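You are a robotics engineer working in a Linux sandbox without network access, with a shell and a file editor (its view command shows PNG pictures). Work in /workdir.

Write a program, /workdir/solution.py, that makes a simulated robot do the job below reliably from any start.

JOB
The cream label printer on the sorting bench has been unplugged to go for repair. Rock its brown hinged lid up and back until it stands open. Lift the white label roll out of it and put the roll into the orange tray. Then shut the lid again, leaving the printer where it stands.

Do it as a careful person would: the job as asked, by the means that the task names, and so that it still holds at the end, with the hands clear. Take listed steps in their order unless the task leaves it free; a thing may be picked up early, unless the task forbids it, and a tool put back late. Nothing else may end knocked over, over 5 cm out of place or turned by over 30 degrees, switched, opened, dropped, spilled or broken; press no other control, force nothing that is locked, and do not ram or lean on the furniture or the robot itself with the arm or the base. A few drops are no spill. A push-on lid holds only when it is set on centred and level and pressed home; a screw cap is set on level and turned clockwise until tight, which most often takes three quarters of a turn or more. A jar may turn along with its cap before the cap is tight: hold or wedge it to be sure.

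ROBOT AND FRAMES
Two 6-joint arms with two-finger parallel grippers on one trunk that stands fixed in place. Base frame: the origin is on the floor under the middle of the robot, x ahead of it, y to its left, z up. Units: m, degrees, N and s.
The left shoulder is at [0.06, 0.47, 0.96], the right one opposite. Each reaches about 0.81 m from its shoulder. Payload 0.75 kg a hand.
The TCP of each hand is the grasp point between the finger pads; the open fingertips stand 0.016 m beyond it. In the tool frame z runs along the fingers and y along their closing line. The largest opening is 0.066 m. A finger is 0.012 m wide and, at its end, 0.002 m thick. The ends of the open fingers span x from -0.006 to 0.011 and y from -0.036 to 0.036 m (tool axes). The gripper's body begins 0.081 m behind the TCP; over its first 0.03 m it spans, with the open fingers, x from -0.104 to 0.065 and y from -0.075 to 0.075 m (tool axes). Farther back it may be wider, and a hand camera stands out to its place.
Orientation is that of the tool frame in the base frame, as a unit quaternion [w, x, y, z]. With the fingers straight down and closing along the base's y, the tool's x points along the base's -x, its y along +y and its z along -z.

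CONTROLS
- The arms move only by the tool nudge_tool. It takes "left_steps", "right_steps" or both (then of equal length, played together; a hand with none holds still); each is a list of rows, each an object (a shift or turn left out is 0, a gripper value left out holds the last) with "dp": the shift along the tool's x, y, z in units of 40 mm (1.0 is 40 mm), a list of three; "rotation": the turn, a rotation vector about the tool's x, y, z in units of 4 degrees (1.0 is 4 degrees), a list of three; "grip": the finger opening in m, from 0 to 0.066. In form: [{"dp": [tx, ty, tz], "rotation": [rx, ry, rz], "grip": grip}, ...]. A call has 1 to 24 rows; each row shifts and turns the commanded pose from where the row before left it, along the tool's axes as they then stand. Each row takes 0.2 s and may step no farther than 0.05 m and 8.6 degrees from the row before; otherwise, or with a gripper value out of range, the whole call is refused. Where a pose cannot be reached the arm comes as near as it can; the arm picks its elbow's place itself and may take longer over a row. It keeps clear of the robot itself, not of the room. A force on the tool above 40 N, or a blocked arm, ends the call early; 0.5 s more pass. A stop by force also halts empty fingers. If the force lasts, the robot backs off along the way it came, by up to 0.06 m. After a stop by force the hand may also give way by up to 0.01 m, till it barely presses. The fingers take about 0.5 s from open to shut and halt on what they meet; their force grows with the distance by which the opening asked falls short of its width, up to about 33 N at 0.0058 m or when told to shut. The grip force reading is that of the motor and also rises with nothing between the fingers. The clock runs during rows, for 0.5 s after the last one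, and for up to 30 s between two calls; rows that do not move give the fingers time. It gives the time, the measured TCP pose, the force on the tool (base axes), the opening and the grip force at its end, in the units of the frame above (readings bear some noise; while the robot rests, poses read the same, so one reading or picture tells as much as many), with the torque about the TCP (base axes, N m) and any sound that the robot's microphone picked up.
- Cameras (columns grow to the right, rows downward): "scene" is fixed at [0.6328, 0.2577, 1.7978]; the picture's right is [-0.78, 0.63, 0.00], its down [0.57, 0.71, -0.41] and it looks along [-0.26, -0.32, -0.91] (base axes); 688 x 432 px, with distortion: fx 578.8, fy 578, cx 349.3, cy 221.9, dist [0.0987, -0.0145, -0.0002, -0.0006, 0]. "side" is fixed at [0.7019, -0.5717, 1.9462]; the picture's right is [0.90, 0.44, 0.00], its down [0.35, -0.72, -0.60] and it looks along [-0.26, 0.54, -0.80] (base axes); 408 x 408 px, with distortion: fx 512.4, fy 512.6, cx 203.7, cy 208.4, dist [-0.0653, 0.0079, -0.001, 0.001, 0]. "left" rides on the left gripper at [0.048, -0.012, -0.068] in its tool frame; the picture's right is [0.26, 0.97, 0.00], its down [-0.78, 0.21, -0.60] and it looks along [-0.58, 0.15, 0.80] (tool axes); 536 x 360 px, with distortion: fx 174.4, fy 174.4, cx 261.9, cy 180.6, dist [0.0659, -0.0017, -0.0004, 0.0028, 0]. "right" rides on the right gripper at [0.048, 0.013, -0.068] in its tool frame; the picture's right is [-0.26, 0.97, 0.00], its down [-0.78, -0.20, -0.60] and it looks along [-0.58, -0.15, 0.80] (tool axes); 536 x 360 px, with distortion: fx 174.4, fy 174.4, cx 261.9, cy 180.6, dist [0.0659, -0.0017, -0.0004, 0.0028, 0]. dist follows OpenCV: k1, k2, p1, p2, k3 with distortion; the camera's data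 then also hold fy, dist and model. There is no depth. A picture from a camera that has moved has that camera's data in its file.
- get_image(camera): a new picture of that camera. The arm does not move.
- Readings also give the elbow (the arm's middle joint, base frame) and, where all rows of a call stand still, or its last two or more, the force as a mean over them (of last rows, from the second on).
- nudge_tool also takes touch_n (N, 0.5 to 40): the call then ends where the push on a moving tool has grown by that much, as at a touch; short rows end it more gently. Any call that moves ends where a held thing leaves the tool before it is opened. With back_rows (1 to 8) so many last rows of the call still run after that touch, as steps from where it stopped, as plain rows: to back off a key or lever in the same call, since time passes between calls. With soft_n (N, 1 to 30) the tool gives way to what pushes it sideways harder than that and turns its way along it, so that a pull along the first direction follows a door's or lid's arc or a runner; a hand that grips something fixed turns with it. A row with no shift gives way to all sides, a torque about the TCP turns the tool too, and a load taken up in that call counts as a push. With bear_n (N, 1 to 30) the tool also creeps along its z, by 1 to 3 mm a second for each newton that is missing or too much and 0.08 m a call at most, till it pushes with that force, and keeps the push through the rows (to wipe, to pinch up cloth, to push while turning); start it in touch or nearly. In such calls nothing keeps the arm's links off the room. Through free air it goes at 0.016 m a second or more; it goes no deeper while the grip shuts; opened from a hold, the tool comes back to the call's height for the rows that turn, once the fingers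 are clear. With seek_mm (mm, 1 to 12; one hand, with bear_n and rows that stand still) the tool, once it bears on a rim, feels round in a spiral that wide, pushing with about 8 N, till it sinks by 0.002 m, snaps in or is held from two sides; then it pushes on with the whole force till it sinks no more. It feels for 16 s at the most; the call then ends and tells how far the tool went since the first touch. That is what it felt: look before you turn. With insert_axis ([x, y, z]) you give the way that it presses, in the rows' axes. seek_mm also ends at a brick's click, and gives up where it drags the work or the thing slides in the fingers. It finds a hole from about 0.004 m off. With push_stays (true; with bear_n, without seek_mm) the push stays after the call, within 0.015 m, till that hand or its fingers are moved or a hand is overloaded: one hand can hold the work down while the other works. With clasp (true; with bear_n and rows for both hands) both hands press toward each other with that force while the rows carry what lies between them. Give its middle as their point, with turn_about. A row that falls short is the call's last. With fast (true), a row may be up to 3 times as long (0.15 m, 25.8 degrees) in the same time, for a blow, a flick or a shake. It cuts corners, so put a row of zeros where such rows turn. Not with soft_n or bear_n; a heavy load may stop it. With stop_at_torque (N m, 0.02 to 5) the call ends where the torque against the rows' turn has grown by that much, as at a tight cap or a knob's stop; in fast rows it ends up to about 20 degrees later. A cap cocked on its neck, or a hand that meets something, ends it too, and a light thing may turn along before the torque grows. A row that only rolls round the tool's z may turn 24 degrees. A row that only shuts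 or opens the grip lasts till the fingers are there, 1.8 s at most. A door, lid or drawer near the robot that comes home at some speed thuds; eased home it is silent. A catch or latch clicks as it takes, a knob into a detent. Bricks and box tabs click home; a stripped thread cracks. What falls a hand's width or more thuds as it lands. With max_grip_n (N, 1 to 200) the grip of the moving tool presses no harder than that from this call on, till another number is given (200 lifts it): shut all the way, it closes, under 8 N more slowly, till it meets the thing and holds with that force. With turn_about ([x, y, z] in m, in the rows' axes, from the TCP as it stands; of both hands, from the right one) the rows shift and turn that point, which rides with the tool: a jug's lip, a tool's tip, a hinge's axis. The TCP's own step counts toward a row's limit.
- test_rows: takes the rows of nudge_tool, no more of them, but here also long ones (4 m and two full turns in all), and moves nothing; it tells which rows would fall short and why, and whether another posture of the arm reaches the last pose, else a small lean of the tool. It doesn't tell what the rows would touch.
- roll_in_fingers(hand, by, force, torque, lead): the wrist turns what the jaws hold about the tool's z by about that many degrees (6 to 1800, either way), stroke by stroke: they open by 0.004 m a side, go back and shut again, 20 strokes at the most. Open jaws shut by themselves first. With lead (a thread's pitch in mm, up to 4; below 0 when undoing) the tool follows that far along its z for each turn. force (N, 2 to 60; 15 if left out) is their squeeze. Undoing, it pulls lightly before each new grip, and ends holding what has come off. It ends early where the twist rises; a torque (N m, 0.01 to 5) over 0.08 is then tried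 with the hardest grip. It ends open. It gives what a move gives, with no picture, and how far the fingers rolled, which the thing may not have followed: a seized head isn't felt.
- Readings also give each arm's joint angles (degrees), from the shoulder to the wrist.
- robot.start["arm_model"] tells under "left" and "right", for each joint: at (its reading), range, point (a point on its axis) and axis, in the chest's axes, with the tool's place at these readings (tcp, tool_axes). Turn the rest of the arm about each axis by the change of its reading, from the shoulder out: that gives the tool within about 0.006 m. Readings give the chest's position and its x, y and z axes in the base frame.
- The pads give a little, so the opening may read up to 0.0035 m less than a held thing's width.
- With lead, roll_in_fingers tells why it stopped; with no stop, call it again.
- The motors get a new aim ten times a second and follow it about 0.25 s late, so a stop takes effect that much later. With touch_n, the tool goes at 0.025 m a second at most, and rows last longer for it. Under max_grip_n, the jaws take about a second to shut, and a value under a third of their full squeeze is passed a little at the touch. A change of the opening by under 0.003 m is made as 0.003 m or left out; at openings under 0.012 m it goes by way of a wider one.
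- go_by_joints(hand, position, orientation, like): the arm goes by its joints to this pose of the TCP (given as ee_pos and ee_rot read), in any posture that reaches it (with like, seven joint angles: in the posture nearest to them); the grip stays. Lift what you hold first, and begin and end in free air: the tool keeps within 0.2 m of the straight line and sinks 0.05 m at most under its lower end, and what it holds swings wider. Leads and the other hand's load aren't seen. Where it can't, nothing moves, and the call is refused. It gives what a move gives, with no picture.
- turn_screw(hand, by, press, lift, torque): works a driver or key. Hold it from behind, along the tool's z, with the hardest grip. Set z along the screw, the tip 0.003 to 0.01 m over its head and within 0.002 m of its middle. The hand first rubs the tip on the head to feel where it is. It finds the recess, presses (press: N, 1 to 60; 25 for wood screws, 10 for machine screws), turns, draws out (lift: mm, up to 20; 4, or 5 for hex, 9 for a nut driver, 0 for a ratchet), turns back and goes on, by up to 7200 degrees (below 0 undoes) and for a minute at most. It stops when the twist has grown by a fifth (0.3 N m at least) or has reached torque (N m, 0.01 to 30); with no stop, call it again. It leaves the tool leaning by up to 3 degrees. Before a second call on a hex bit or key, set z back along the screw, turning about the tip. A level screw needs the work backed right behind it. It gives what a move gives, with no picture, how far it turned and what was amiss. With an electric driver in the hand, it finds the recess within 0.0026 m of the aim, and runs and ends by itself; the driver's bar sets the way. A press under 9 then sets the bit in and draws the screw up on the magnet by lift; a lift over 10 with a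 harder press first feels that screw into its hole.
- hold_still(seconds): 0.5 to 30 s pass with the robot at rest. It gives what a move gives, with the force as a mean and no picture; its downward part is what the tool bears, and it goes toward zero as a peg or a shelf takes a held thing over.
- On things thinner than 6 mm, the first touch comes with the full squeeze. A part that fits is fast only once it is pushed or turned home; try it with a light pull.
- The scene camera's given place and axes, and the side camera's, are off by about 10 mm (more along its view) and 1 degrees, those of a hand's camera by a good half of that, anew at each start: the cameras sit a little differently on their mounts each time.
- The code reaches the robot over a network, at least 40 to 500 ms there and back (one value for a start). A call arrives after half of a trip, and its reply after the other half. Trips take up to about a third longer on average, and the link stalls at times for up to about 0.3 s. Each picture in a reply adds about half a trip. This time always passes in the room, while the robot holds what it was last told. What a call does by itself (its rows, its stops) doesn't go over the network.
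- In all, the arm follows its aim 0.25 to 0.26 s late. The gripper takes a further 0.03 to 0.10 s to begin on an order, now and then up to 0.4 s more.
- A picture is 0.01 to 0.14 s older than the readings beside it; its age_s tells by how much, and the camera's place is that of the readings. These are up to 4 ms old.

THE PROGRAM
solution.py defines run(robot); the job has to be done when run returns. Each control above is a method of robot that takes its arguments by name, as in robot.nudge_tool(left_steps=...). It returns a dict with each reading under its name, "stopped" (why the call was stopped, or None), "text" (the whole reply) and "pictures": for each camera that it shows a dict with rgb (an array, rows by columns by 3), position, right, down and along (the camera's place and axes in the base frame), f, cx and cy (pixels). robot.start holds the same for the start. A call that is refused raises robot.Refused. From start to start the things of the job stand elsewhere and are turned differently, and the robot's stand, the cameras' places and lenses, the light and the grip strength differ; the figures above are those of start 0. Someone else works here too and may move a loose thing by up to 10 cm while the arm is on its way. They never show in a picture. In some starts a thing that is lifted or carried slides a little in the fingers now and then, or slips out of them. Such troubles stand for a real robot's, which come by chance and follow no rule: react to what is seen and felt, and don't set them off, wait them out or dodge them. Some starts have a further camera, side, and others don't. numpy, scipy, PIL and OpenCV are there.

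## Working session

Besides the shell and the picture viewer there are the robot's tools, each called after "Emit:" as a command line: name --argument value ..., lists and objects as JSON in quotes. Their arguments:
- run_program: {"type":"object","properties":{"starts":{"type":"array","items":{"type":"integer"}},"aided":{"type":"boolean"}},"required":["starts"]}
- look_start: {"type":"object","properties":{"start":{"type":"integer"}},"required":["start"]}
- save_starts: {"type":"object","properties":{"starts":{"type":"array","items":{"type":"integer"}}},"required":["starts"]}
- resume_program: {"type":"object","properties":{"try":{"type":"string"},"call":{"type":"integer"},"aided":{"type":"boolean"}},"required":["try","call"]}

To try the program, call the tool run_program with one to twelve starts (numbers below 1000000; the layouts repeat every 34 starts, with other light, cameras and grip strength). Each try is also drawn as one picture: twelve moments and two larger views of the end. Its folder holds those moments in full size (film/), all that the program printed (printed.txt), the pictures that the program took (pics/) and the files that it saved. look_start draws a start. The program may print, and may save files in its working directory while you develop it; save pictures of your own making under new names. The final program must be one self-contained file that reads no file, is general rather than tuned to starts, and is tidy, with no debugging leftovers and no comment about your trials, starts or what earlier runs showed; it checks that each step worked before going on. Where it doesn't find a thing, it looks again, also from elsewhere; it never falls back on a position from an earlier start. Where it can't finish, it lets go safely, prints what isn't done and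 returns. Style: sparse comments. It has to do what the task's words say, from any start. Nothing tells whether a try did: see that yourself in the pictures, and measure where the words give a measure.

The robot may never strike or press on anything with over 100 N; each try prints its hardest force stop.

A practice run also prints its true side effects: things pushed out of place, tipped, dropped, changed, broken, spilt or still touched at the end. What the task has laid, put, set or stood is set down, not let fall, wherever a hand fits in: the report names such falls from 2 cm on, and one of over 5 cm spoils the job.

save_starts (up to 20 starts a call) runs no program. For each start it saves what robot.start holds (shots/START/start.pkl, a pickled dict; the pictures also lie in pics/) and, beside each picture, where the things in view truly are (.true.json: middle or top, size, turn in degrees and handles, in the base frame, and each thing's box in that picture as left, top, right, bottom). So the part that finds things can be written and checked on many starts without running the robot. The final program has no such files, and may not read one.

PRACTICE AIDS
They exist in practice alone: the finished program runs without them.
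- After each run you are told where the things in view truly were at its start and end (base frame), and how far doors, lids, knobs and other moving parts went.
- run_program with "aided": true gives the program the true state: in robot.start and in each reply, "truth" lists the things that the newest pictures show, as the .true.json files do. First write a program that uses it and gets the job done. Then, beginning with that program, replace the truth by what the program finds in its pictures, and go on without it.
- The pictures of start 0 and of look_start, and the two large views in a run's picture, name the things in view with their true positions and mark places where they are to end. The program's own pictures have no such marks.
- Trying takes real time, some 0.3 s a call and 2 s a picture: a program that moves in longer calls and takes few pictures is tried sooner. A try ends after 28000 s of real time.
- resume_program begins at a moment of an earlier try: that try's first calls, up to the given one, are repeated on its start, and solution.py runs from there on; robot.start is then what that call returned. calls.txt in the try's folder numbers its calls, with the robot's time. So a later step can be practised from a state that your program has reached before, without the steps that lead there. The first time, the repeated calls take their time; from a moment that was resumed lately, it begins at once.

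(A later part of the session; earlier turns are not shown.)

```bash
cd /workdir && wc -l src/*.py dev/*.py dev/*.sh && cat src/a_geometry.py src/b_vision.py
```

```text
   150 src/a_geometry.py
   238 src/b_vision.py
   263 src/c_arm.py
   230 src/d_scene.py
   469 src/e_job.py
    49 dev/base.py
    30 dev/cal1.py
    38 dev/cal2.py
    49 dev/cal3.py
    70 dev/cal4.py
    20 dev/cal5.py
    14 dev/chk_kin.py
    18 dev/draw.py
    13 dev/e1.py
    15 dev/e2.py
    19 dev/e3.py
    15 dev/e4.py
    23 dev/e5.py
    31 dev/kin.py
    37 dev/lib.py
    16 dev/mont.py
    11 dev/show.py
    15 dev/t_place.py
    15 dev/t_survey.py
   145 dev/vis.py
    59 dev/wrap.py
     2 dev/build.sh
     3 dev/sum.sh
  2057 total
"""Opens the label printer, moves its roll into the orange tray and shuts the lid again.

Poses come from fitting the outlines of simple solid models to the pictures. One Gaussian estimate holds the
things' poses together with the errors of the arms' joints and of the cameras, so each picture also calibrates.
Hand poses are those of the middle of the fingertips, in the base frame; angles are in radians.
"""
import cv2
import numpy as np
from scipy.ndimage import map_coordinates
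from scipy.spatial import ConvexHull
from scipy.spatial.transform import Rotation

MM = 0.001
DEG = np.pi / 180
X, Y, Z = np.eye(3)
HANDS = ('left', 'right')


class Setback(Exception):
    """A step went otherwise than planned and has to be begun again."""


class Unfinished(Exception):
    """The job can't be carried on."""


# ---------------------------------------------------------------- geometry

def unit(v):
    return v / (np.linalg.norm(v, axis=-1, keepdims=True) + 1e-12)


def turn(vector):
    return cv2.Rodrigues(np.asarray(vector, float))[0]


def turn_between(a, b):
    """Rotation vector, in a's axes, that takes orientation a to b."""
    return Rotation.from_matrix(a.T @ b).as_rotvec()


def heading(azimuth, dip):
    return np.array([np.cos(azimuth) * np.cos(dip), np.sin(azimuth) * np.cos(dip), -np.sin(dip)])


def aim(along, camera_side):
    """Tool orientation with the fingers along one direction and the hand's camera towards another."""
    x = unit(camera_side - (camera_side @ along) * along)
    return np.stack([x, np.cross(along, x), along], 1)


def between(a, b, share):
    return a[0] + share * (b[0] - a[0]), a[1] @ turn(share * turn_between(a[1], b[1]))


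def place(points, pose):
    """Points of a thing that stands upright at pose (x, y, z, yaw), in the base frame."""
    return points @ turn(pose[3] * Z).T + pose[:3]


def relative(points, pose):
    return (points - pose[:3]) @ turn(pose[3] * Z)


def grid(*axes):
    return np.array(np.meshgrid(*axes, indexing='ij')).reshape(len(axes), -1).T


def span(limit, step):
    return np.arange(-round(limit / step), round(limit / step) + 1) * step


def box(x, y, z, rounding=0.0):
    """Corner points of a box with rounded edges; limits in mm, result in m."""
    low, high = np.array([x, y, z], float).T
    r = np.minimum(rounding, (high - low) / 2 - 0.05)
    cap = unit(grid([0., 1.], [0., 1.], [0., 1.])[1:]) if r.max() > 0 else np.zeros((1, 3))
    return np.vstack([(low + high) / 2 + s * ((high - low) / 2 - r + r * cap) for s in grid(*[[-1, 1]] * 3)]) * MM


def cylinder(centre, axis, radius, length):
    a = np.linspace(0, 2 * np.pi, 32, endpoint=False)
    rings = [np.stack([np.full(32, s * length / 2), radius * np.cos(a), radius * np.sin(a)], 1) for s in (-1, 1)]
    return (np.roll(np.vstack(rings), axis, 1) + centre) * MM


def box_distance(points, x, y, z):
    """Signed distance of points from a box whose limits are in mm."""
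    low, high = np.array([x, y, z], float).T * MM
    out = np.maximum(low - points, points - high)
    return np.linalg.norm(np.maximum(out, 0), axis=-1) + np.minimum(out.max(-1), 0)


# ---------------------------------------------------------------- shapes

# Printer frame: middle of the body's top, x towards the hinge. Tray frame: middle of its underside.
BENCH = 0.86
PRINTER_HEIGHT = 91 * MM
HINGE = np.array([72, 0, 3]) * MM
LID_OPEN = 95 * DEG
ROLL_RADIUS = 30 * MM
ROLL_IN_WELL = np.array([22, 0, -1, 0]) * MM
TRAY_FLOOR = 4 * MM
TRAY_INSIDE = np.array([80, 60]) * MM
WIDE_OPEN = 66 * MM
TIP = np.array([4.2, 0, 16]) * MM

BODY = {
    'body': box([-75, 75], [-75, 75], [-85, 0], 3),
    'button': box([-69, -53], [-58.5, -31.5], [0, 7.2], 1.5),
    'display': box([-75.5, -75], [-68, -16], [-29, -13.4]),
    'plate': box([-150, -75], [-45, 45], [-83.6, -80.6]),
    'slot': box([-78.5, -75], [-40, 40], [-76.5, -71.8]),
    'dial': cylinder([-82.7, 33, -50], 0, 12.3, 15.4),
}
LID = {
    'lid': box([-29.5, 69.5], [-64.5, 64.5], [0.7, 41.6], np.array([8.5, 8.5, 2.5])),
    'tab': box([-47, -29.5], [-24.6, 24.6], [29.6, 35.1]),
}
ROLL = cylinder([0, 0, 0], 1, 30, 60)
ROLL_ON_END = cylinder([0, 0, 0], 2, 30, 60)
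TRAY = np.vstack([box([-85, 85], [-65, 65], [29, 30], np.array([13, 13, 0])),
                  box([-81, 81], [-61, 61], [0, 1], np.array([11, 11, 0]))])
TRAY_WALLS = [box(*limits, [0, 31]) for side in (-1, 1) for limits in
              ((sorted([80 * side, 86 * side]), [-66, 66]), ([-86, 86], sorted([60 * side, 66 * side])))]
FINGER = np.array([[9.1, 0, 16], [9.1, 1.5, 16], [-0.7, 0, 16], [-0.7, 1.5, 16],
                   [-15.3, 3.9, -25], [-15.3, 19, -25], [17.5, 0, -25], [17.5, 19, -25]]) * MM
FINGER_ROOT = np.array([[25, 4, -38], [25, 25, -38], [24, 6, -55], [24, 32, -55], [-26, 6, -55], [-26, 32, -55]]) * MM
COLOURS = {
    'body': (80, 2, 10), 'button': (45, -30, 25), 'display': (62, -5, 12), 'plate': (35, -2, -5), 'slot': (22, -2, -3),
    'dial': (27, 0, -2), 'lid': (25, 13, 22), 'tab': (45, -2, -5), 'roll': (85, 3, 6), 'tray': (58, 35, 48),
    'bench': (68, 8, 22),
}


def on_lid(points, angle):
    return (points - HINGE) @ turn(angle * Y).T + HINGE


def fingers(width, shape):
    return [(shape + width / 2 * Y) * [1, side, 1] for side in (1, -1)]


def hand_spheres(width):
    """Spheres (x, y, z from the fingertips, radius) that cover the gripper."""
    edges = [FINGER[:4] + t * (FINGER[[6, 7, 4, 5]] - FINGER[:4]) for t in np.linspace(0, 1, 6)]
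    points = np.vstack(fingers(width, np.vstack(edges + [FINGER_ROOT, FINGER_ROOT[2:] - 20 * MM * Z])))
    body = np.vstack([grid([-14, 14], span(60, 20), [-96], [17]), grid([-55, -82], [0], [-105], [27]),
                      grid([54], [-14, 14], [-76], [14]), grid([0], [0], [-125, -150, -175, -200], [38])]) * MM
    return np.vstack([np.c_[points, np.zeros(len(points))], body]) - np.r_[TIP, 0]


# ---------------------------------------------------------------- vision

CHROMA = np.diag(np.float32([1, 1.6, 1.3]))


class Picture:
    def __init__(self, camera, data):
        self.camera = camera
        self.position = np.array(data['position'], float)
        self.axes = Rotation.from_matrix(np.array([data['right'], data['down'], data['along']], float).T).as_matrix()
        self.focal = np.array([data['f'], data.get('fy', data['f'])], float)
        self.centre = np.array([data['cx'], data['cy']], float)
        self.dist = [float(k) for k in data.get('dist', np.zeros(5))]
        rgb = cv2.GaussianBlur(np.asarray(data['rgb'], np.float32)[..., :3] / 255, (0, 0), 0.7)
        self.lab = cv2.cvtColor(rgb, cv2.COLOR_RGB2Lab)
        self.size = np.array(rgb.shape[1::-1])

    def project(self, p):
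        """Pixels of points given in the camera's frame."""
        z = np.maximum(p[..., 2], MM)
        x, y = np.clip(p[..., 0] / z, -9, 9), np.clip(p[..., 1] / z, -9, 9)
        k1, k2, p1, p2, k3 = self.dist
        r = np.minimum(x * x + y * y, 1.5 * float(np.sum((self.size / 2 / self.focal) ** 2)))
        g = 1 + r * (k1 + r * (k2 + r * k3))
        u = x * g + 2 * p1 * x * y + p2 * (r + 2 * x * x)
        v = y * g + p1 * (r + 2 * y * y) + 2 * p2 * x * y
        return np.stack([u, v], -1) * self.focal + self.centre

    def shows(self, uv, margin=2):
        return np.all((uv >= margin) & (uv <= self.size - 1 - margin), -1)

    def colours(self, uv):
        at = [uv[..., 1], uv[..., 0]]
        return np.stack([map_coordinates(self.lab[..., c], at, order=1, mode='nearest') for c in range(3)], -1)

    def pixels(self, uv):
        return tuple(np.clip(uv[..., k] + 0.5, 0, self.size[k] - 1).astype(int) for k in (1, 0))

    def free_depth(self, blockers):
        """How far each pixel sees before one of the blockers may be in the way."""
        depth = np.full(self.size[::-1], 9, np.float32)
        for solid in sorted(blockers, key=lambda v: -v[:, 2].min()):
            outline = cv2.convexHull(np.int32(self.project(solid[solid[:, 2] > MM])))
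            cv2.fillPoly(depth, [outline], float(solid[:, 2].min()))
        depth[[0, -1]] = depth[:, [0, -1]] = 0
        return depth


def hidden(points, solid, grow=-0.3 * MM):
    """Which points a convex solid hides from a camera at the origin."""
    planes = ConvexHull(solid).equations
    rate = planes[:, :3] @ points.T
    t = (grow - planes[:, 3:]) / np.where(np.abs(rate) < 1e-12, 1e-12, rate)
    return np.where(rate < 0, t, 0).max(0) < np.minimum(np.where(rate >= 0, t, 1).min(0), 0.997)


def surface_samples(solids, count):
    """Points that a camera at the origin sees on the solids and just around them, with colours and weights."""
    rng = np.random.default_rng(0)
    points, colours, weights = [], [], []
    largest = 0
    for name, v in solids.items():
        hull = ConvexHull(v)
        faces = v[hull.simplices[hull.equations[:, 3] > 0]]
        area = np.abs(np.linalg.det(faces)) / np.linalg.norm(faces.mean(1), axis=1) ** 3
        if area.sum() <= 0:
            continue
        largest = max(largest, area.sum())
        p = np.einsum('nk,nkd->nd', rng.dirichlet([1, 1, 1], 4 * count), rng.choice(faces, 4 * count, p=area / area.sum()))
        for other, w in solids.items():
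            if other != name:
                p = p[~hidden(p, w)]
        seen = area.sum() * len(p)
        p = p[:int(np.clip(count * area.sum() / largest, count / 6, count))]
        points += list(p)
        colours += [COLOURS[name]] * len(p)
        weights += [seen ** 0.4 / max(len(p), 1)] * len(p)
    corners = np.vstack(list(solids.values()))
    depth = np.linalg.norm(corners.mean(0))
    view = aim(corners.mean(0) / depth, np.array([0.1, 1, 0.1]))
    corners = corners @ view
    flat = depth * corners[:, :2] / np.maximum(corners[:, 2:], 0.2 * depth)
    ring = flat[ConvexHull(flat).vertices]
    run = np.r_[0, np.cumsum(np.linalg.norm(np.roll(ring, -1, 0) - ring, axis=1))]
    ring = np.stack([np.interp(np.linspace(0, run[-1], count), run[:-1], c, period=run[-1]) for c in ring.T], 1)
    points += list(np.c_[ring + 10 * MM * unit(ring - ring.mean(0)), np.full(count, depth)] @ view.T)
    colours += [COLOURS['bench']] * count
    weights += [sum(weights) / len(solids) / count] * count
    return np.array(points), np.array(colours, np.float32), np.array(weights, np.float32)


def likeness(pic, points, colours, weights, free):
    """Correlation of the expected colours with the picture's, for each set of points in the camera's frame."""
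    at = pic.pixels(pic.project(np.float32(points)))
    w = weights * ((points[..., 2] < free[at]) & (points[..., 2] > 0))
    total = w.sum(1) + 1e-9
    w = w / total[:, None]
    a, b = pic.lab[at] @ CHROMA, colours @ CHROMA
    mean_a, mean_b = np.einsum('nm,nmc->nc', w, a), w @ b
    ab = np.einsum('nm,nm->n', w, np.einsum('nmc,mc->nm', a, b)) - np.sum(mean_a * mean_b, 1)
    aa = np.einsum('nm,nm->n', w, np.einsum('nmc,nmc->nm', a, a)) - np.sum(mean_a ** 2, 1)
    bb = w @ np.sum(b * b, 1) - np.sum(mean_b ** 2, 1)
    return ab / np.sqrt((aa + 0.1 * bb + 10) * (bb + 10)) * np.minimum(1, 2.5 * total / weights.sum())


def outline_samples(pic, solids, blockers=(), spacing=3.0):
    """Visible points on the solids' outlines, by solid, as (corner, next corner, share of the way)."""
    found = {}
    for name, v in solids.items():
        ring = cv2.convexHull(np.float32(v[:, :2] / np.maximum(v[:, 2:], MM)), returnPoints=False)[:, 0]
        uv = pic.project(v[ring])
        run = np.r_[0, np.cumsum(np.minimum(np.linalg.norm(np.roll(uv, -1, 0) - uv, axis=1), 400))]
        at = np.arange(spacing / 2, run[-1], spacing)
        k = np.searchsorted(run, at) - 1
        i, j, t = ring[k], np.roll(ring, -1)[k], ((at - run[k]) / (run[k + 1] - run[k]))[:, None]
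        p = v[i] * (1 - t) + v[j] * t
        ok = pic.shows(pic.project(p), 4) & (np.minimum(v[i, 2], v[j, 2]) > 5 * MM)
        for other, w in solids.items():
            if other != name:
                ok &= ~hidden(p, w)
        for w in blockers:
            ok &= ~hidden(p, w, 1.5 * MM)
        if ok.sum() >= 3:
            found[name] = (i[ok], j[ok], t[ok])
    return found


def outline_points(solids, samples, shift=0.0):
    return np.vstack([solids[n][i] * (1 - t - shift) + solids[n][j] * (t + shift) for n, (i, j, t) in samples.items()])


def outline_normals(pic, solids, samples):
    uv = pic.project(outline_points(solids, samples))
    along = unit(pic.project(outline_points(solids, samples, 0.01)) - uv)
    return uv, along, np.stack([along[:, 1], -along[:, 0]], 1)


def find_edges(pic, solids, samples, reach):
    """Seeks each sample's edge along its outward normal; gives the edge's pixel, the normal and a weight."""
    uv, along, normal = outline_normals(pic, solids, samples)
    s = np.arange(-reach - 3, reach + 3.1, 0.5)
    line = uv[:, None] + s[:, None] * normal[:, None]
    c = sum(pic.colours(line + k * along[:, None]) for k in (-1, 0, 1)) / 3
    step = np.linalg.norm((c[:, 8:-4] - c[:, 4:-8]) * [1, 1.5, 1.5], axis=-1)
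    s, alike = s[6:-6], []
    for inner in np.split(c[:, 1:-11], np.cumsum([len(i) for i, _, _ in samples.values()])[:-1]):
        own = np.median(inner[:, :len(s) // 2].reshape(-1, 3), 0)
        alike.append(0.03 + np.exp(-0.5 * np.sum(((inner - own) / [20, 7, 8]) ** 2, -1)))
    alike = np.vstack(alike)
    peak = np.pad((step[:, 1:-1] >= step[:, :-2]) & (step[:, 1:-1] > step[:, 2:]), ((0, 0), (1, 1)))
    score = peak * np.minimum(step, 25) * alike * np.exp(-0.5 * (s / (0.7 * reach)) ** 2)
    row, k = np.arange(len(uv)), np.clip(score.argmax(1), 1, len(s) - 2)
    before, top, after = step[row, k - 1], step[row, k], step[row, k + 1]
    offset = s[k] + 0.25 * np.clip((before - after) / np.minimum(before - 2 * top + after, -1e-6), -1, 1)
    weight = peak[row, k] * np.clip((top - 2) / 10, 0, 1) * np.minimum(alike[row, k], 1)
    return uv + offset[:, None] * normal, normal, weight


def fit_outlines(pic, model, x, mean, cov, reaches, sampler, trust=0.3):
    """Adjusts x, from a Gaussian prior, till the outlines of the solids model(x) lie on the picture's edges.

    Gives x, its covariance and, by solid, how many outline samples found an edge and how many there were.
    """
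    sigma, prior = np.sqrt(np.diag(cov)), np.linalg.inv(cov)
    information, support = prior, {}
    for reach in reaches:
        solids = model(x)
        samples = sampler(solids)
        if not samples:
            return x, cov, {}
        edge, normal, weight = find_edges(pic, solids, samples, reach)

        def miss(y):
            return np.sum((pic.project(outline_points(model(y), samples)) - edge) * normal, 1)

        r = miss(x)
        jacobian = np.stack([(miss(x + d) - r) / d.sum() for d in np.diag(1e-3 * sigma)], 1)
        dx = np.zeros(len(x))
        for scale in np.linspace(reach / 2, max(0.6, reach / 6), 5):
            w = trust * weight / (1 + ((r + jacobian @ dx) / scale) ** 2) ** 2
            information = jacobian.T @ (w[:, None] * jacobian) + prior
            dx = -np.linalg.solve(information, jacobian.T @ (w * r) + prior @ (x - mean))
        x = x + dx
        good = (np.abs(r + jacobian @ dx) < 1.2) & (weight > 0.15)
        parts = np.split(good, np.cumsum([len(i) for i, _, _ in samples.values()])[:-1])
        support = {name: (int(part.sum()), len(part)) for name, part in zip(samples, parts)}
    return x, np.linalg.inv(information), support


def supported(support, names, count, share):
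    good, total = np.sum([support.get(name, (0, 0)) for name in names], 0)
    return good >= count and good + 5 >= share * total


class Belief:
    """One Gaussian over named groups of unknowns."""

    def __init__(self):
        self.slots, self.mean, self.cov = {}, np.zeros(0), np.zeros((0, 0))

    def __getitem__(self, name):
        return self.mean[self.slots[name]]

    def __contains__(self, name):
        return name in self.slots

    def set(self, name, mean, sigma):
        if name not in self.slots:
            self.slots[name] = len(self.mean) + np.arange(len(sigma))
            self.mean, self.cov = np.pad(self.mean, (0, len(sigma))), np.pad(self.cov, (0, len(sigma)))
        k = self.slots[name]
        self.mean[k], self.cov[k], self.cov[:, k] = mean, 0, 0
        self.loosen(name, sigma)

    def loosen(self, name, sigma):
        self.cov[self.slots[name], self.slots[name]] += np.square(sigma)

    def forget(self, name):
        self.slots.pop(name, None)

    def index(self, names):
        return np.concatenate([self.slots[name] for name in names])

    def marginal(self, names):
        k = self.index(names)
        return self.mean[k], self.cov[np.ix_(k, k)]

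    def unpack(self, names, x):
        return dict(zip(names, np.split(x, np.cumsum([len(self.slots[name]) for name in names])[:-1])))

    def update(self, names, mean, cov):
        old_mean, old_cov = self.marginal(names)
        gain = np.linalg.solve(old_cov, self.cov[self.index(names)]).T
        self.mean = self.mean + gain @ (mean - old_mean)
        self.cov = self.cov + gain @ (cov - old_cov) @ gain.T
        self.cov = (self.cov + self.cov.T) / 2
```

```bash
cd /workdir && cat src/c_arm.py
```

```text
# ---------------------------------------------------------------- arms

class Arm:
    """One arm. Its angles are: azimuth, upper arm from upright, elbow bend, forearm twist, wrist pitch, wrist roll."""

    FRICTION = np.array([0.2, 1.05, 0.35, 0.2, 0.3, 0.3]) * DEG
    PLAY = np.array([0.3, 0.4, 0.5, 1.2, 0.8, 1.2]) * DEG

    def __init__(self, robot, hand, belief):
        self.robot, self.hand, self.belief = robot, hand, belief
        start = robot.start
        model = start['arm_model'][hand]
        self.joints = [i for i, axis in enumerate(model['axis']) if np.linalg.norm(axis) > 0.5]
        _, shoulder, elbow, _, wrist, _ = np.array(model['point'])[self.joints]
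        self.shoulder = start['chest position'] + shoulder @ start['chest axes']
        self.upper, self.fore, self.palm = np.linalg.norm(np.diff([shoulder, elbow, wrist, model['tcp']], axis=0), axis=1)
        self.side = np.sign(self.shoulder[1])
        crank = np.arccos(unit(elbow - shoulder)[2]) - model['at'][self.joints[1]] * DEG
        self.signs = np.array([-self.side, 1, 1, -self.side, 1, -self.side])
        self.offsets = np.array([0, -crank, crank, 0, 0, 0])
        self.limits = np.sort((np.array(model['range'])[self.joints].T * DEG - self.offsets) * self.signs, 0)
        self.sag = np.array([0, 1.3, 0.35, 0, 0.2, 0]) * DEG
        self.drag = np.zeros(6)
        self.load = None
        self.read(start)
        self.command = self.forward(self.angles - self.sag)
        self.seen_at = self.angles
        tcp, axes = self.tcp(self.forward(self.angles))
        pic = Picture(hand, start['pictures'][hand])
        self.stated_mount = self.mount = (axes.T @ (pic.position - tcp), axes.T @ pic.axes)
        self.calibrated = self.calibrate_camera(pic)
        belief.set(hand, 0, np.array([1, 0.7, 0.9, 2.5, 1.2, 2.5]) * DEG)

    @staticmethod
    def tcp(pose):
        return pose[0] - pose[1] @ TIP, pose[1]

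    def links(self, q):
        swing = turn(q[0] * Z)
        elbow = self.shoulder + self.upper * swing @ turn(q[1] * Y)[:, 2]
        forearm = swing @ turn((q[1] + q[2]) * Y)
        return elbow, elbow + self.fore * forearm[:, 2], forearm @ turn(q[3] * Z) @ turn(q[4] * Y) @ turn(q[5] * Z)

    def forward(self, q):
        _, wrist, axes = self.links(q)
        return wrist + axes @ (TIP + self.palm * Z), axes

    def slack(self, pose):
        """How much farther the arm could stretch."""
        return self.upper + self.fore - np.linalg.norm(pose[0] - pose[1] @ (TIP + self.palm * Z) - self.shoulder)

    def postures(self, pose):
        w = pose[0] - pose[1] @ (TIP + self.palm * Z) - self.shoulder
        d = min(np.linalg.norm(w), self.upper + self.fore - 1e-6)
        azimuth, lean = np.arctan2(w[1], w[0]), np.arctan2(np.hypot(w[0], w[1]), w[2])
        upper = lean - np.arccos((self.upper ** 2 + d * d - self.fore ** 2) / (2 * self.upper * d))
        fore = lean + np.arccos((self.fore ** 2 + d * d - self.upper ** 2) / (2 * self.fore * d))
        m = (turn(azimuth * Z) @ turn(fore * Y)).T @ pose[1]
        return [np.array([azimuth, upper, fore - upper, np.arctan2(k * m[1, 2], k * m[0, 2]),
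                          k * np.arccos(np.clip(m[2, 2], -1, 1)), np.arctan2(k * m[2, 1], -k * m[2, 0])]) for k in (1, -1)]

    def inverse(self, pose, near):
        options = [q + 2 * np.pi * np.round((near - q) / (2 * np.pi)) for q in self.postures(pose)]
        return min(options, key=lambda q: np.abs(q - near).sum())

    def leeway(self, q):
        return min((q - self.limits[0]).min(), (self.limits[1] - q).min())

    def trace(self, poses, q):
        """The angles along a list of poses, beginning near q."""
        path = []
        for pose in poses:
            q = self.inverse(pose, q)
            path.append(q)
        return path

    def best_posture(self, poses):
        """The first pose's angles for the wrist posture that stays farthest from the joints' ends along the poses."""
        def merit(q):
            flips = self.load is not None and q[4] * self.angles[4] < 0
            leeway = min(map(self.leeway, self.trace(poses, q)))
            return min(leeway, 30 * DEG) - 0.03 * np.abs(q - self.angles).sum() - 0.15 * flips
        return max(self.postures(poses[0]), key=merit)

    def within_reach(self, tip, along, camera_side):
        """The pose asked for, with the fingers turned away from the shoulder as far as reaching it takes."""
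        outward = unit(tip - self.shoulder)
        slack = np.clip(0.4 * self.slack((tip, aim(outward, camera_side))), 4 * MM, 25 * MM)
        for share in np.linspace(0, 1, 41):
            pose = tip, aim(unit(along + share * (outward - along)), camera_side)
            if self.slack(pose) >= slack:
                return pose
        raise Setback('the printer is out of reach')

    def spheres(self, q, width, load=None):
        elbow, wrist, axes = self.links(q)
        hand = hand_spheres(width)
        if load is not None:
            hand = np.vstack([hand, np.c_[ROLL[::2] + load, np.zeros(len(ROLL) // 2)]])
        points = np.vstack([hand[:, :3] @ axes.T + self.forward(q)[0], np.linspace(elbow, wrist, 7)])
        return points, np.r_[hand[:, 3], np.full(7, 35 * MM)]

    def solids(self):
        """Convex solids that cover the arm as it stands."""
        elbow, wrist, axes = self.links(self.posture)
        tcp, cube = self.tcp(self.pose)[0], box(*[[-45, 45]] * 3, 20)
        parts = [np.vstack(p) for p in zip(fingers(self.width, FINGER), fingers(self.width, FINGER_ROOT))]
        parts += [box([-104, 68], [-45, 45], [-135, -60]), box([-35, 35], [-80, 80], [-200, -55])]
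        limbs = [np.vstack([cube + a, cube + b]) for a, b in ((self.shoulder, elbow), (elbow, wrist))]
        return [v @ axes.T + tcp for v in parts] + limbs

    @property
    def posture(self):
        return self.angles + self.belief[self.hand]

    @property
    def pose(self):
        return self.forward(self.posture)

    def read(self, reply):
        w, x, y, z = reply[self.hand + '_ee_rot']
        axes = Rotation.from_quat([x, y, z, w]).as_matrix()
        rough = (np.array(reply[self.hand + '_joint angles'])[self.joints] * DEG - self.offsets) * self.signs
        self.angles = self.inverse((reply[self.hand + '_ee_pos'] + axes @ TIP, axes), rough)
        self.width = reply[self.hand + '_grip_width']
        self.reply = reply

    def read_picture(self, pic):
        axes = pic.axes @ self.stated_mount[1].T
        self.angles = self.inverse((pic.position + axes @ (TIP - self.stated_mount[0]), axes), self.angles)
        moved = np.abs(self.angles - self.seen_at).sum()
        self.belief.loosen(self.hand, self.PLAY * min(1.0, 0.25 + moved))
        self.seen_at = self.angles

    def camera(self, error):
        tcp, axes = self.tcp(self.forward(self.angles + error))
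        return tcp + axes @ self.mount[0], axes @ self.mount[1]

    def in_camera(self, points):
        return (points - self.mount[0]) @ self.mount[1]

    def calibrate_camera(self, pic):
        """Finds where the hand's camera really sits, from the outlines of the open fingers."""
        origin, axes = self.stated_mount

        def model(x):
            return {k: (v - origin - axes @ x[3:]) @ axes @ turn(x[:3]) for k, v in enumerate(fingers(self.width, FINGER))}

        def sampler(solids):
            samples = outline_samples(pic, solids)
            return {k: tuple(a[(s[0] < 4) | (s[1] < 4)] for a in s) for k, s in samples.items()}

        solids = model(np.zeros(6))
        samples = sampler(solids)
        normal = outline_normals(pic, solids, samples)[2][::3]
        shifts = grid(span(14, 1), span(14, 1), span(20, 2)) * MM
        uv = pic.project(outline_points(solids, samples)[::3] - shifts[:, None])
        light = np.clip(pic.lab[..., 0], 10, 50)
        contrast = (light[pic.pixels(uv + 3 * normal)] - light[pic.pixels(uv - 3 * normal)]).mean(1)
        cov = np.diag(np.square([0.4 * DEG] * 3 + [4 * MM, 4 * MM, 7 * MM]))
        x, _, support = fit_outlines(pic, model, np.r_[0, 0, 0, shifts[contrast.argmax()]], np.zeros(6), cov,
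                                     (6, 4, 3, 2), sampler)
        found = all(supported(support, [k], 30, 0.5) for k in (0, 1))
        if found:
            self.mount = origin + axes @ x[3:], axes @ turn(x[:3])
        return found

    def send(self, targets, grip=None):
        """Plays commanded poses as rows; tells whether all of them ran."""
        rows = []
        for target in targets:
            a, b = self.tcp(self.command), self.tcp(target)
            rotation = turn_between(a[1], b[1])
            count = int(max(np.linalg.norm(b[0] - a[0]) / 0.045, np.linalg.norm(rotation) / (8 * DEG))) + 1
            for k in range(count):
                shift = between(a, b, k / count)[1].T @ (b[0] - a[0]) / count
                rows.append({'dp': (shift / 0.04).tolist(), 'rotation': (rotation / count / (4 * DEG)).tolist()})
            self.command = target
        if grip is not None:
            rows = [dict(row, grip=float(g)) for row, g in zip(rows, np.broadcast_to(grip, len(rows)))]
        for k in range(0, len(rows), 24):
            self.read(self.robot.nudge_tool(**{self.hand + '_steps': rows[k:k + 24]}))
            if self.reply['stopped'] or 'out of reach' in self.reply['text']:
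                self.recover_command()
                return False
        return True

    def recover_command(self):
        lag = 0 if 'commanded pose is now the measured' in self.reply['text'] else self.sag - self.FRICTION * self.drag
        self.command = self.forward(self.angles - lag)

    def follow(self, postures, loaded=False):
        """Goes through postures that lie close together, allowing for the joints' sag and friction."""
        start = last = self.angles
        targets = []
        for q in postures - self.belief[self.hand]:
            self.drag = np.clip(self.drag + (q - last) / (0.15 * DEG), -1, 1)
            targets.append(self.forward(q - self.sag + self.FRICTION * self.drag))
            last = q
        done = self.send(targets)
        if done and not loaded and abs(last[4]) > 12 * DEG:
            self.sag += np.clip(0.4 * (self.angles - last), -0.4 * DEG, 0.4 * DEG) * (np.abs(last - start) > 0.1 * DEG)
        self.check_load()
        return done

    def move(self, *poses, step=12 * MM, loaded=False):
        """Goes in straight lines through the poses; loaded tells that the hand pushes on something."""
        path, here = [], self.pose
        for pose in poses:
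            length = np.linalg.norm(pose[0] - here[0]) + 0.15 * np.linalg.norm(turn_between(here[1], pose[1]))
            count = int(length / step) + 1
            path += [between(here, pose, (k + 1) / count) for k in range(count)]
            here = pose
        return self.follow(self.trace(path, self.posture), loaded)

    def settle(self, pose, tolerance, tries=4):
        """Moves till the fingertips are within a tolerance (mm, along the tool's axes) of the pose."""
        for _ in range(tries):
            if self.near(pose, tolerance):
                break
            self.move(pose)
        return self.near(pose, tolerance)

    def near(self, pose, tolerance):
        tip, axes = self.pose
        return np.all(np.abs((tip - pose[0]) @ axes) < np.multiply(tolerance, MM)) and np.linalg.norm(turn_between(axes, pose[1])) < 3 * DEG

    def set_grip(self, width):
        if abs(width - self.width) > 0.5 * MM:
            self.send([self.command] * 3, grip=width)

    def check_load(self):
        if self.load is not None and self.reply['stopped']:
            self.set_grip(0)
        if self.load is not None and self.width < 0.05:
            self.load = None
            raise Setback('the roll is not in the fingers')

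    def swing(self, q):
        """Turns all joints evenly to a posture; tells whether it got there."""
        if self.load is None:
            try:
                return self.go_by_joints(q - self.belief[self.hand])
            except self.robot.Refused:
                pass
        count = int(np.max(np.abs(q - self.posture) / np.array([2, 2, 2.5, 6, 4, 6]) / DEG)) + 2
        self.follow(np.linspace(self.posture, q, count)[1:])
        return np.linalg.norm(self.pose[0] - self.forward(q)[0]) < 0.03 and np.abs(self.posture - q).max() < 30 * DEG

    def go_by_joints(self, angles):
        drag = np.clip((angles - self.angles) / DEG, -1, 1)
        target = np.clip(angles - self.sag + self.FRICTION * drag, self.limits[0] + DEG, self.limits[1] - DEG)
        tcp, axes = self.tcp(self.forward(target))
        like = np.zeros(7)
        like[self.joints] = (target * self.signs + self.offsets) / DEG
        self.read(self.robot.go_by_joints(hand=self.hand, position=tcp.tolist(), like=like.tolist(),
                                          orientation=np.roll(Rotation.from_matrix(axes).as_quat(), 1).tolist()))
        self.drag, self.command = drag, self.forward(target)
        if self.reply['stopped']:
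            self.recover_command()
        return not self.reply['stopped']
```

```bash
cd /workdir && cat src/d_scene.py
```

```text
# ---------------------------------------------------------------- what is where

class Scene:
    """The things' poses, kept up to date from pictures."""

    def __init__(self, robot):
        self.robot, self.belief = robot, Belief()
        self.arms = {hand: Arm(robot, hand, self.belief) for hand in HANDS}
        self.cameras = [name for name in robot.start['pictures'] if name not in HANDS]
        for camera in self.cameras:
            self.belief.set(camera, 0, [0.7 * DEG] * 3 + [7 * MM, 7 * MM, 12 * MM])
        self.belief.set('printer', [0, 0, BENCH + PRINTER_HEIGHT, 0], [1, 1, 3 * MM, 3])
        self.belief.set('tray', [0, 0, BENCH, 0], [1, 1, 3 * MM, 3])
        self.belief.set('lid', 0, [0.1 * DEG])
        self.found = set()
        self.roll_shape = ROLL
        self.before = {}

    @property
    def printer(self):
        return self.belief['printer']

    @property
    def tray(self):
        return self.belief['tray']

    @property
    def lid(self):
        return self.belief['lid'][0]

    def distance(self, points):
        """How far points are from the bench, the printer and the tray's rim."""
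        p, t = relative(points, self.printer), relative(points, self.tray)
        lid = on_lid(p, -self.lid)
        rim = np.abs(box_distance(t, [-83, 83], [-63, 63], [-500, 500])) - 3 * MM
        return np.min([t[:, 2], np.maximum(rim, t[:, 2] - 30 * MM),
                       box_distance(p, [-75, 75], [-75, 75], [-91, 0]), box_distance(p, [-92, -75], [20, 46], [-63, -37]),
                       box_distance(p, [-150, -75], [-45, 45], [-91, -80]),
                       box_distance(p, [-69, -53], [-59, -31], [0, 7]), box_distance(p, [-69, -53], [37, 53], [0, 8]),
                       box_distance(lid, [-30, 70], [-65, 65], [0, 42]), box_distance(lid, [-47, -30], [-25, 25], [29, 35])], 0)

    def clearance(self, arm, q, width, load=None):
        points, radii = arm.spheres(q, width, load)
        return (self.distance(points) - radii).min()

    def snap(self, camera):
        pic = Picture(camera, self.robot.get_image(camera=camera)['pictures'][camera])
        if camera in HANDS:
            self.arms[camera].read_picture(pic)
        return pic

    def viewpoint(self, pic, error=None):
        error = self.belief[pic.camera] if error is None else error
        if pic.camera in HANDS:
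            return self.arms[pic.camera].camera(error)
        return pic.position + pic.axes @ error[3:], pic.axes @ turn(error[:3])

    def blockers(self, pic, thing):
        """What may stand between a camera and the thing, in the camera's frame."""
        origin, axes = self.viewpoint(pic)
        solids = [v for arm in self.arms.values() if arm.hand != pic.camera for v in arm.solids()]
        if thing != 'printer' and 'printer' in self.found:
            solids += [place(v, self.printer) for v in (BODY['body'], on_lid(LID['lid'], self.lid))]
        if thing == 'roll':
            solids += [place(v, self.tray) for v in TRAY_WALLS]
        elif 'roll' in self.found:
            solids.append(place(1.2 * self.roll_shape, self.belief['roll']))
        solids = [(v - origin) @ axes for v in solids]
        if pic.camera in HANDS:
            arm = self.arms[pic.camera]
            solids += [arm.in_camera(v) for shape in (FINGER, FINGER_ROOT) for v in fingers(arm.width, shape)]
            if arm.load is not None:
                solids.append(arm.in_camera(1.15 * ROLL + arm.load + TIP))
        return [v for v in solids if (v[:, 2] > MM).sum() > 3]

    def unknowns(self, thing):
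        return [thing] + [name for name in ('lid', 'well') if thing == 'printer' and name in self.belief]

    def shape(self, thing, state):
        if thing != 'printer':
            return {thing: TRAY if thing == 'tray' else self.roll_shape}
        solids = BODY | {name: on_lid(v, state['lid'][0]) for name, v in LID.items()}
        if 'well' in state:
            solids['roll'] = place(ROLL, state['well'])
        return solids

    def search(self, pic, thing, poses):
        """Colour likeness of the thing at each of the poses; the printer's have the lid's angle as a fifth value."""
        origin, axes = self.viewpoint(pic)
        free, scores = pic.free_depth(self.blockers(pic, thing)), np.zeros(len(poses))
        state = {name: self.belief[name] for name in self.unknowns(thing)}
        for angles in np.unique(poses[:, 3:], axis=0):
            chosen = np.all(poses[:, 3:] == angles, 1)
            middle = poses[chosen].mean(0)
            solids = {name: place(v, middle) - origin for name, v in self.shape(thing, state | {'lid': middle[4:]}).items()}
            points, colours, weights = surface_samples(solids, 40)
            shifts = (poses[chosen] - middle)[:, None, :3]
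            scores[chosen] = likeness(pic, points @ axes + shifts @ axes, colours, weights, free)
        return scores

    def candidates(self, pic, thing, centre, reach, twist, count):
        """The likeliest poses of a thing within reach and twist of a pose."""
        step = np.clip(0.05 * np.linalg.norm(self.viewpoint(pic)[0] - centre[:3]), 8 * MM, 20 * MM)
        lifts = span(20 * MM if pic.camera in HANDS else 0, 10 * MM)
        lids, finer = [], []
        if thing == 'printer':
            doubt = 0 if twist else np.sqrt(self.belief.marginal(['lid'])[1][0, 0])
            lids = [np.unique(np.clip(self.lid + span(2.5 * doubt, 4 * DEG), 0, LID_OPEN))]
            finer = [span(min(doubt, 2 * DEG), 2 * DEG)]
        poses = grid(*[c + span(reach, step) for c in centre[:2]], centre[2] + lifts * (twist == 0),
                     centre[3] + span(twist, 15 * DEG), *lids)
        poses = np.unique(poses, axis=0)
        scores, best = self.search(pic, thing, poses), []
        floor = max(0.3, 0.75 * scores.max())
        while len(best) < count and scores.max() > floor:
            pose = poses[scores.argmax()]
            scores[(np.linalg.norm(poses[:, :2] - pose[:2], axis=1) < 0.05) & (np.abs(poses[:, 3] - pose[3]) < 40 * DEG)] = 0
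            fine = pose + grid(*[span(step, step / 3)] * 2, lifts / 2, span(min(twist, 10 * DEG), 5 * DEG), *finer)
            best.append(fine[self.search(pic, thing, fine).argmax()])
        return best

    def fit(self, pic, thing, pose, loose):
        """Fits the thing's outline from a first pose; gives a merit and the belief's update, or None."""
        names = self.unknowns(thing) + [pic.camera]
        mean, cov = self.belief.marginal(names)
        cov = cov + np.diag(np.pad(np.square(loose), (0, len(mean) - 4)))
        blockers = self.blockers(pic, thing)

        def model(x):
            state = self.belief.unpack(names, x)
            origin, axes = self.viewpoint(pic, state[pic.camera])
            return {name: (place(v, state[thing]) - origin) @ axes for name, v in self.shape(thing, state).items()}

        reaches = (14, 14, 10, 7, 5, 3, 2) if pic.camera in HANDS else (6, 4, 3, 2)
        x, after, support = fit_outlines(pic, model, np.r_[pose, mean[len(pose):]], mean, cov, reaches,
                                         lambda solids: outline_samples(pic, solids, blockers),
                                         0.01 if thing == 'tray' else 0.3)
        surprise = (x - mean) @ np.linalg.solve(cov, x - mean)
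        debug('fit', pic, thing, model(x), blockers, support, surprise, x)
        if thing == 'printer':
            matches = supported(support, ['body', 'lid'], 35, 0.5) and supported(support, ['lid', 'tab'], 0, 0.55)
        else:
            matches = supported(support, ['tray'], 25, 0.5) or supported(support, ['roll'], 12, 0.65)
        if matches and surprise < 50:
            return sum(good for good, _ in support.values()), (names, x, after, support)

    def adopt(self, pic, thing, poses, loose):
        fits = [fit for fit in (self.fit(pic, thing, pose, loose) for pose in poses) if fit]
        if fits:
            names, x, cov, self.support = max(fits, key=lambda fit: fit[0])[1]
            self.belief.loosen(thing, loose)
            self.belief.update(names, x, cov)
            self.found.add(thing)
            debug('located', self, pic, thing, 0.14 if loose[0] > 0.01 else 0)
        return bool(fits)

    def locate_near(self, pic, thing):
        pose = self.belief[thing]
        loose = [2 * MM, 2 * MM, 0.5 * MM, DEG] if thing == 'roll' else [0.5 * MM, 0.5 * MM, 0.1 * MM, 0.2 * DEG]
        return self.adopt(pic, thing, self.candidates(pic, thing, pose, 0.03, 0, 1) + [pose], loose)

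    def locate_lid(self, pic):
        """Tries the lid at all of its angles."""
        mean, cov = self.belief.marginal(['lid'])
        self.belief.set('lid', mean, [40 * DEG])
        found = self.locate_near(pic, 'printer')
        if not found:
            self.belief.set('lid', mean, np.sqrt(cov[0]))
        return found

    def locate(self, pic, thing):
        """Updates the thing's pose from a picture, seeking farther if it isn't where expected."""
        pose = self.belief[thing]
        if thing not in self.found:
            poses = self.candidates(pic, thing, np.r_[0.55, 0, pose[2], 0], 0.5, np.pi / (1 + (thing == 'tray')), 4)
            return self.adopt(pic, thing, poses, np.zeros(4))
        if thing == 'roll':
            return self.locate_near(pic, thing) or debug('lost', self, pic, thing)
        return (self.locate_near(pic, thing)
                or self.adopt(pic, thing, self.candidates(pic, thing, pose, 0.14, 45 * DEG, 3), [0.06, 0.06, 0, 20 * DEG])
                or thing == 'printer' and self.locate_lid(pic) or debug('lost', self, pic, thing))

    def look(self, camera, thing):
        return self.locate(self.snap(camera), thing)

    def resting_height(self, spots):
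        """How high the roll's middle lies at these places."""
        points = np.c_[spots, np.zeros(len(spots))]
        p, t = relative(points, self.printer)[:, :2], relative(points, self.tray)[:, :2]
        top, floor = self.printer[2], self.tray[2]
        places = [np.all(np.abs(p - ROLL_IN_WELL[:2]) < 0.02, 1), np.all(np.abs(p) < 0.075, 1),
                  np.all(np.abs(p - [-0.11, 0]) < 0.045, 1), np.all(np.abs(t) < TRAY_INSIDE, 1)]
        return np.select(places, [top - ROLL_RADIUS, top, top - 0.08, floor + TRAY_FLOOR], floor) + ROLL_RADIUS

    def seek_roll(self, pic, centre, reach):
        """Seeks the loose roll, on its side or on end, within reach of a point."""
        self.found.discard('roll')
        spots = centre[:2] + grid(span(reach, 0.012), span(reach, 0.012))
        spots = np.c_[spots, self.resting_height(spots)]
        if pic.camera in self.before:
            origin, axes = self.viewpoint(pic)
            change = cv2.blur(np.linalg.norm(pic.lab - self.before[pic.camera].lab, axis=-1), (13, 13))
            spots = spots[change[pic.pixels(pic.project((spots - origin) @ axes))] > 8]
        options, sigma = [], [12 * MM, 12 * MM, 3 * MM, 15 * DEG]
        for self.roll_shape, yaws in ((ROLL, span(75 * DEG, 25 * DEG)), (ROLL_ON_END, [0])) * (len(spots) > 0):
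            poses = np.vstack([np.c_[spots, np.full(len(spots), yaw)] for yaw in yaws])
            scores = self.search(pic, 'roll', poses)
            for _ in range(8):
                score, pose = scores.max(), poses[scores.argmax()]
                scores[(np.linalg.norm(poses[:, :2] - pose[:2], axis=1) < 0.03) & (np.abs(poses[:, 3] - pose[3]) < 30 * DEG)] = 0
                self.belief.set('roll', pose, sigma)
                fit = score > 0.45 and self.fit(pic, 'roll', pose, np.zeros(4))
                if fit:
                    good, total = fit[1][3]['roll']
                    options.append((score * good / (total + 5), pose, self.roll_shape))
        debug('seek', pic.n, [(round(m, 2), p[:3] * 1e3, int(p[3] / DEG), s is ROLL) for m, p, s in sorted(options, key=lambda o: -o[0])[:3]])
        if not options:
            return False
        _, pose, self.roll_shape = max(options, key=lambda option: option[0])
        self.belief.set('roll', pose, sigma)
        return self.adopt(pic, 'roll', [pose], np.zeros(4))

    def roll_in_tray(self):
        local = relative(self.belief['roll'][:3], self.tray)
        return np.all(np.abs(local[:2]) < TRAY_INSIDE - 12 * MM) and local[2] < TRAY_FLOOR + ROLL_RADIUS + 10 * MM

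    def roll_in_well(self):
        return np.linalg.norm(relative(self.belief['roll'][:3], self.printer) - ROLL_IN_WELL[:3]) < 0.025
```

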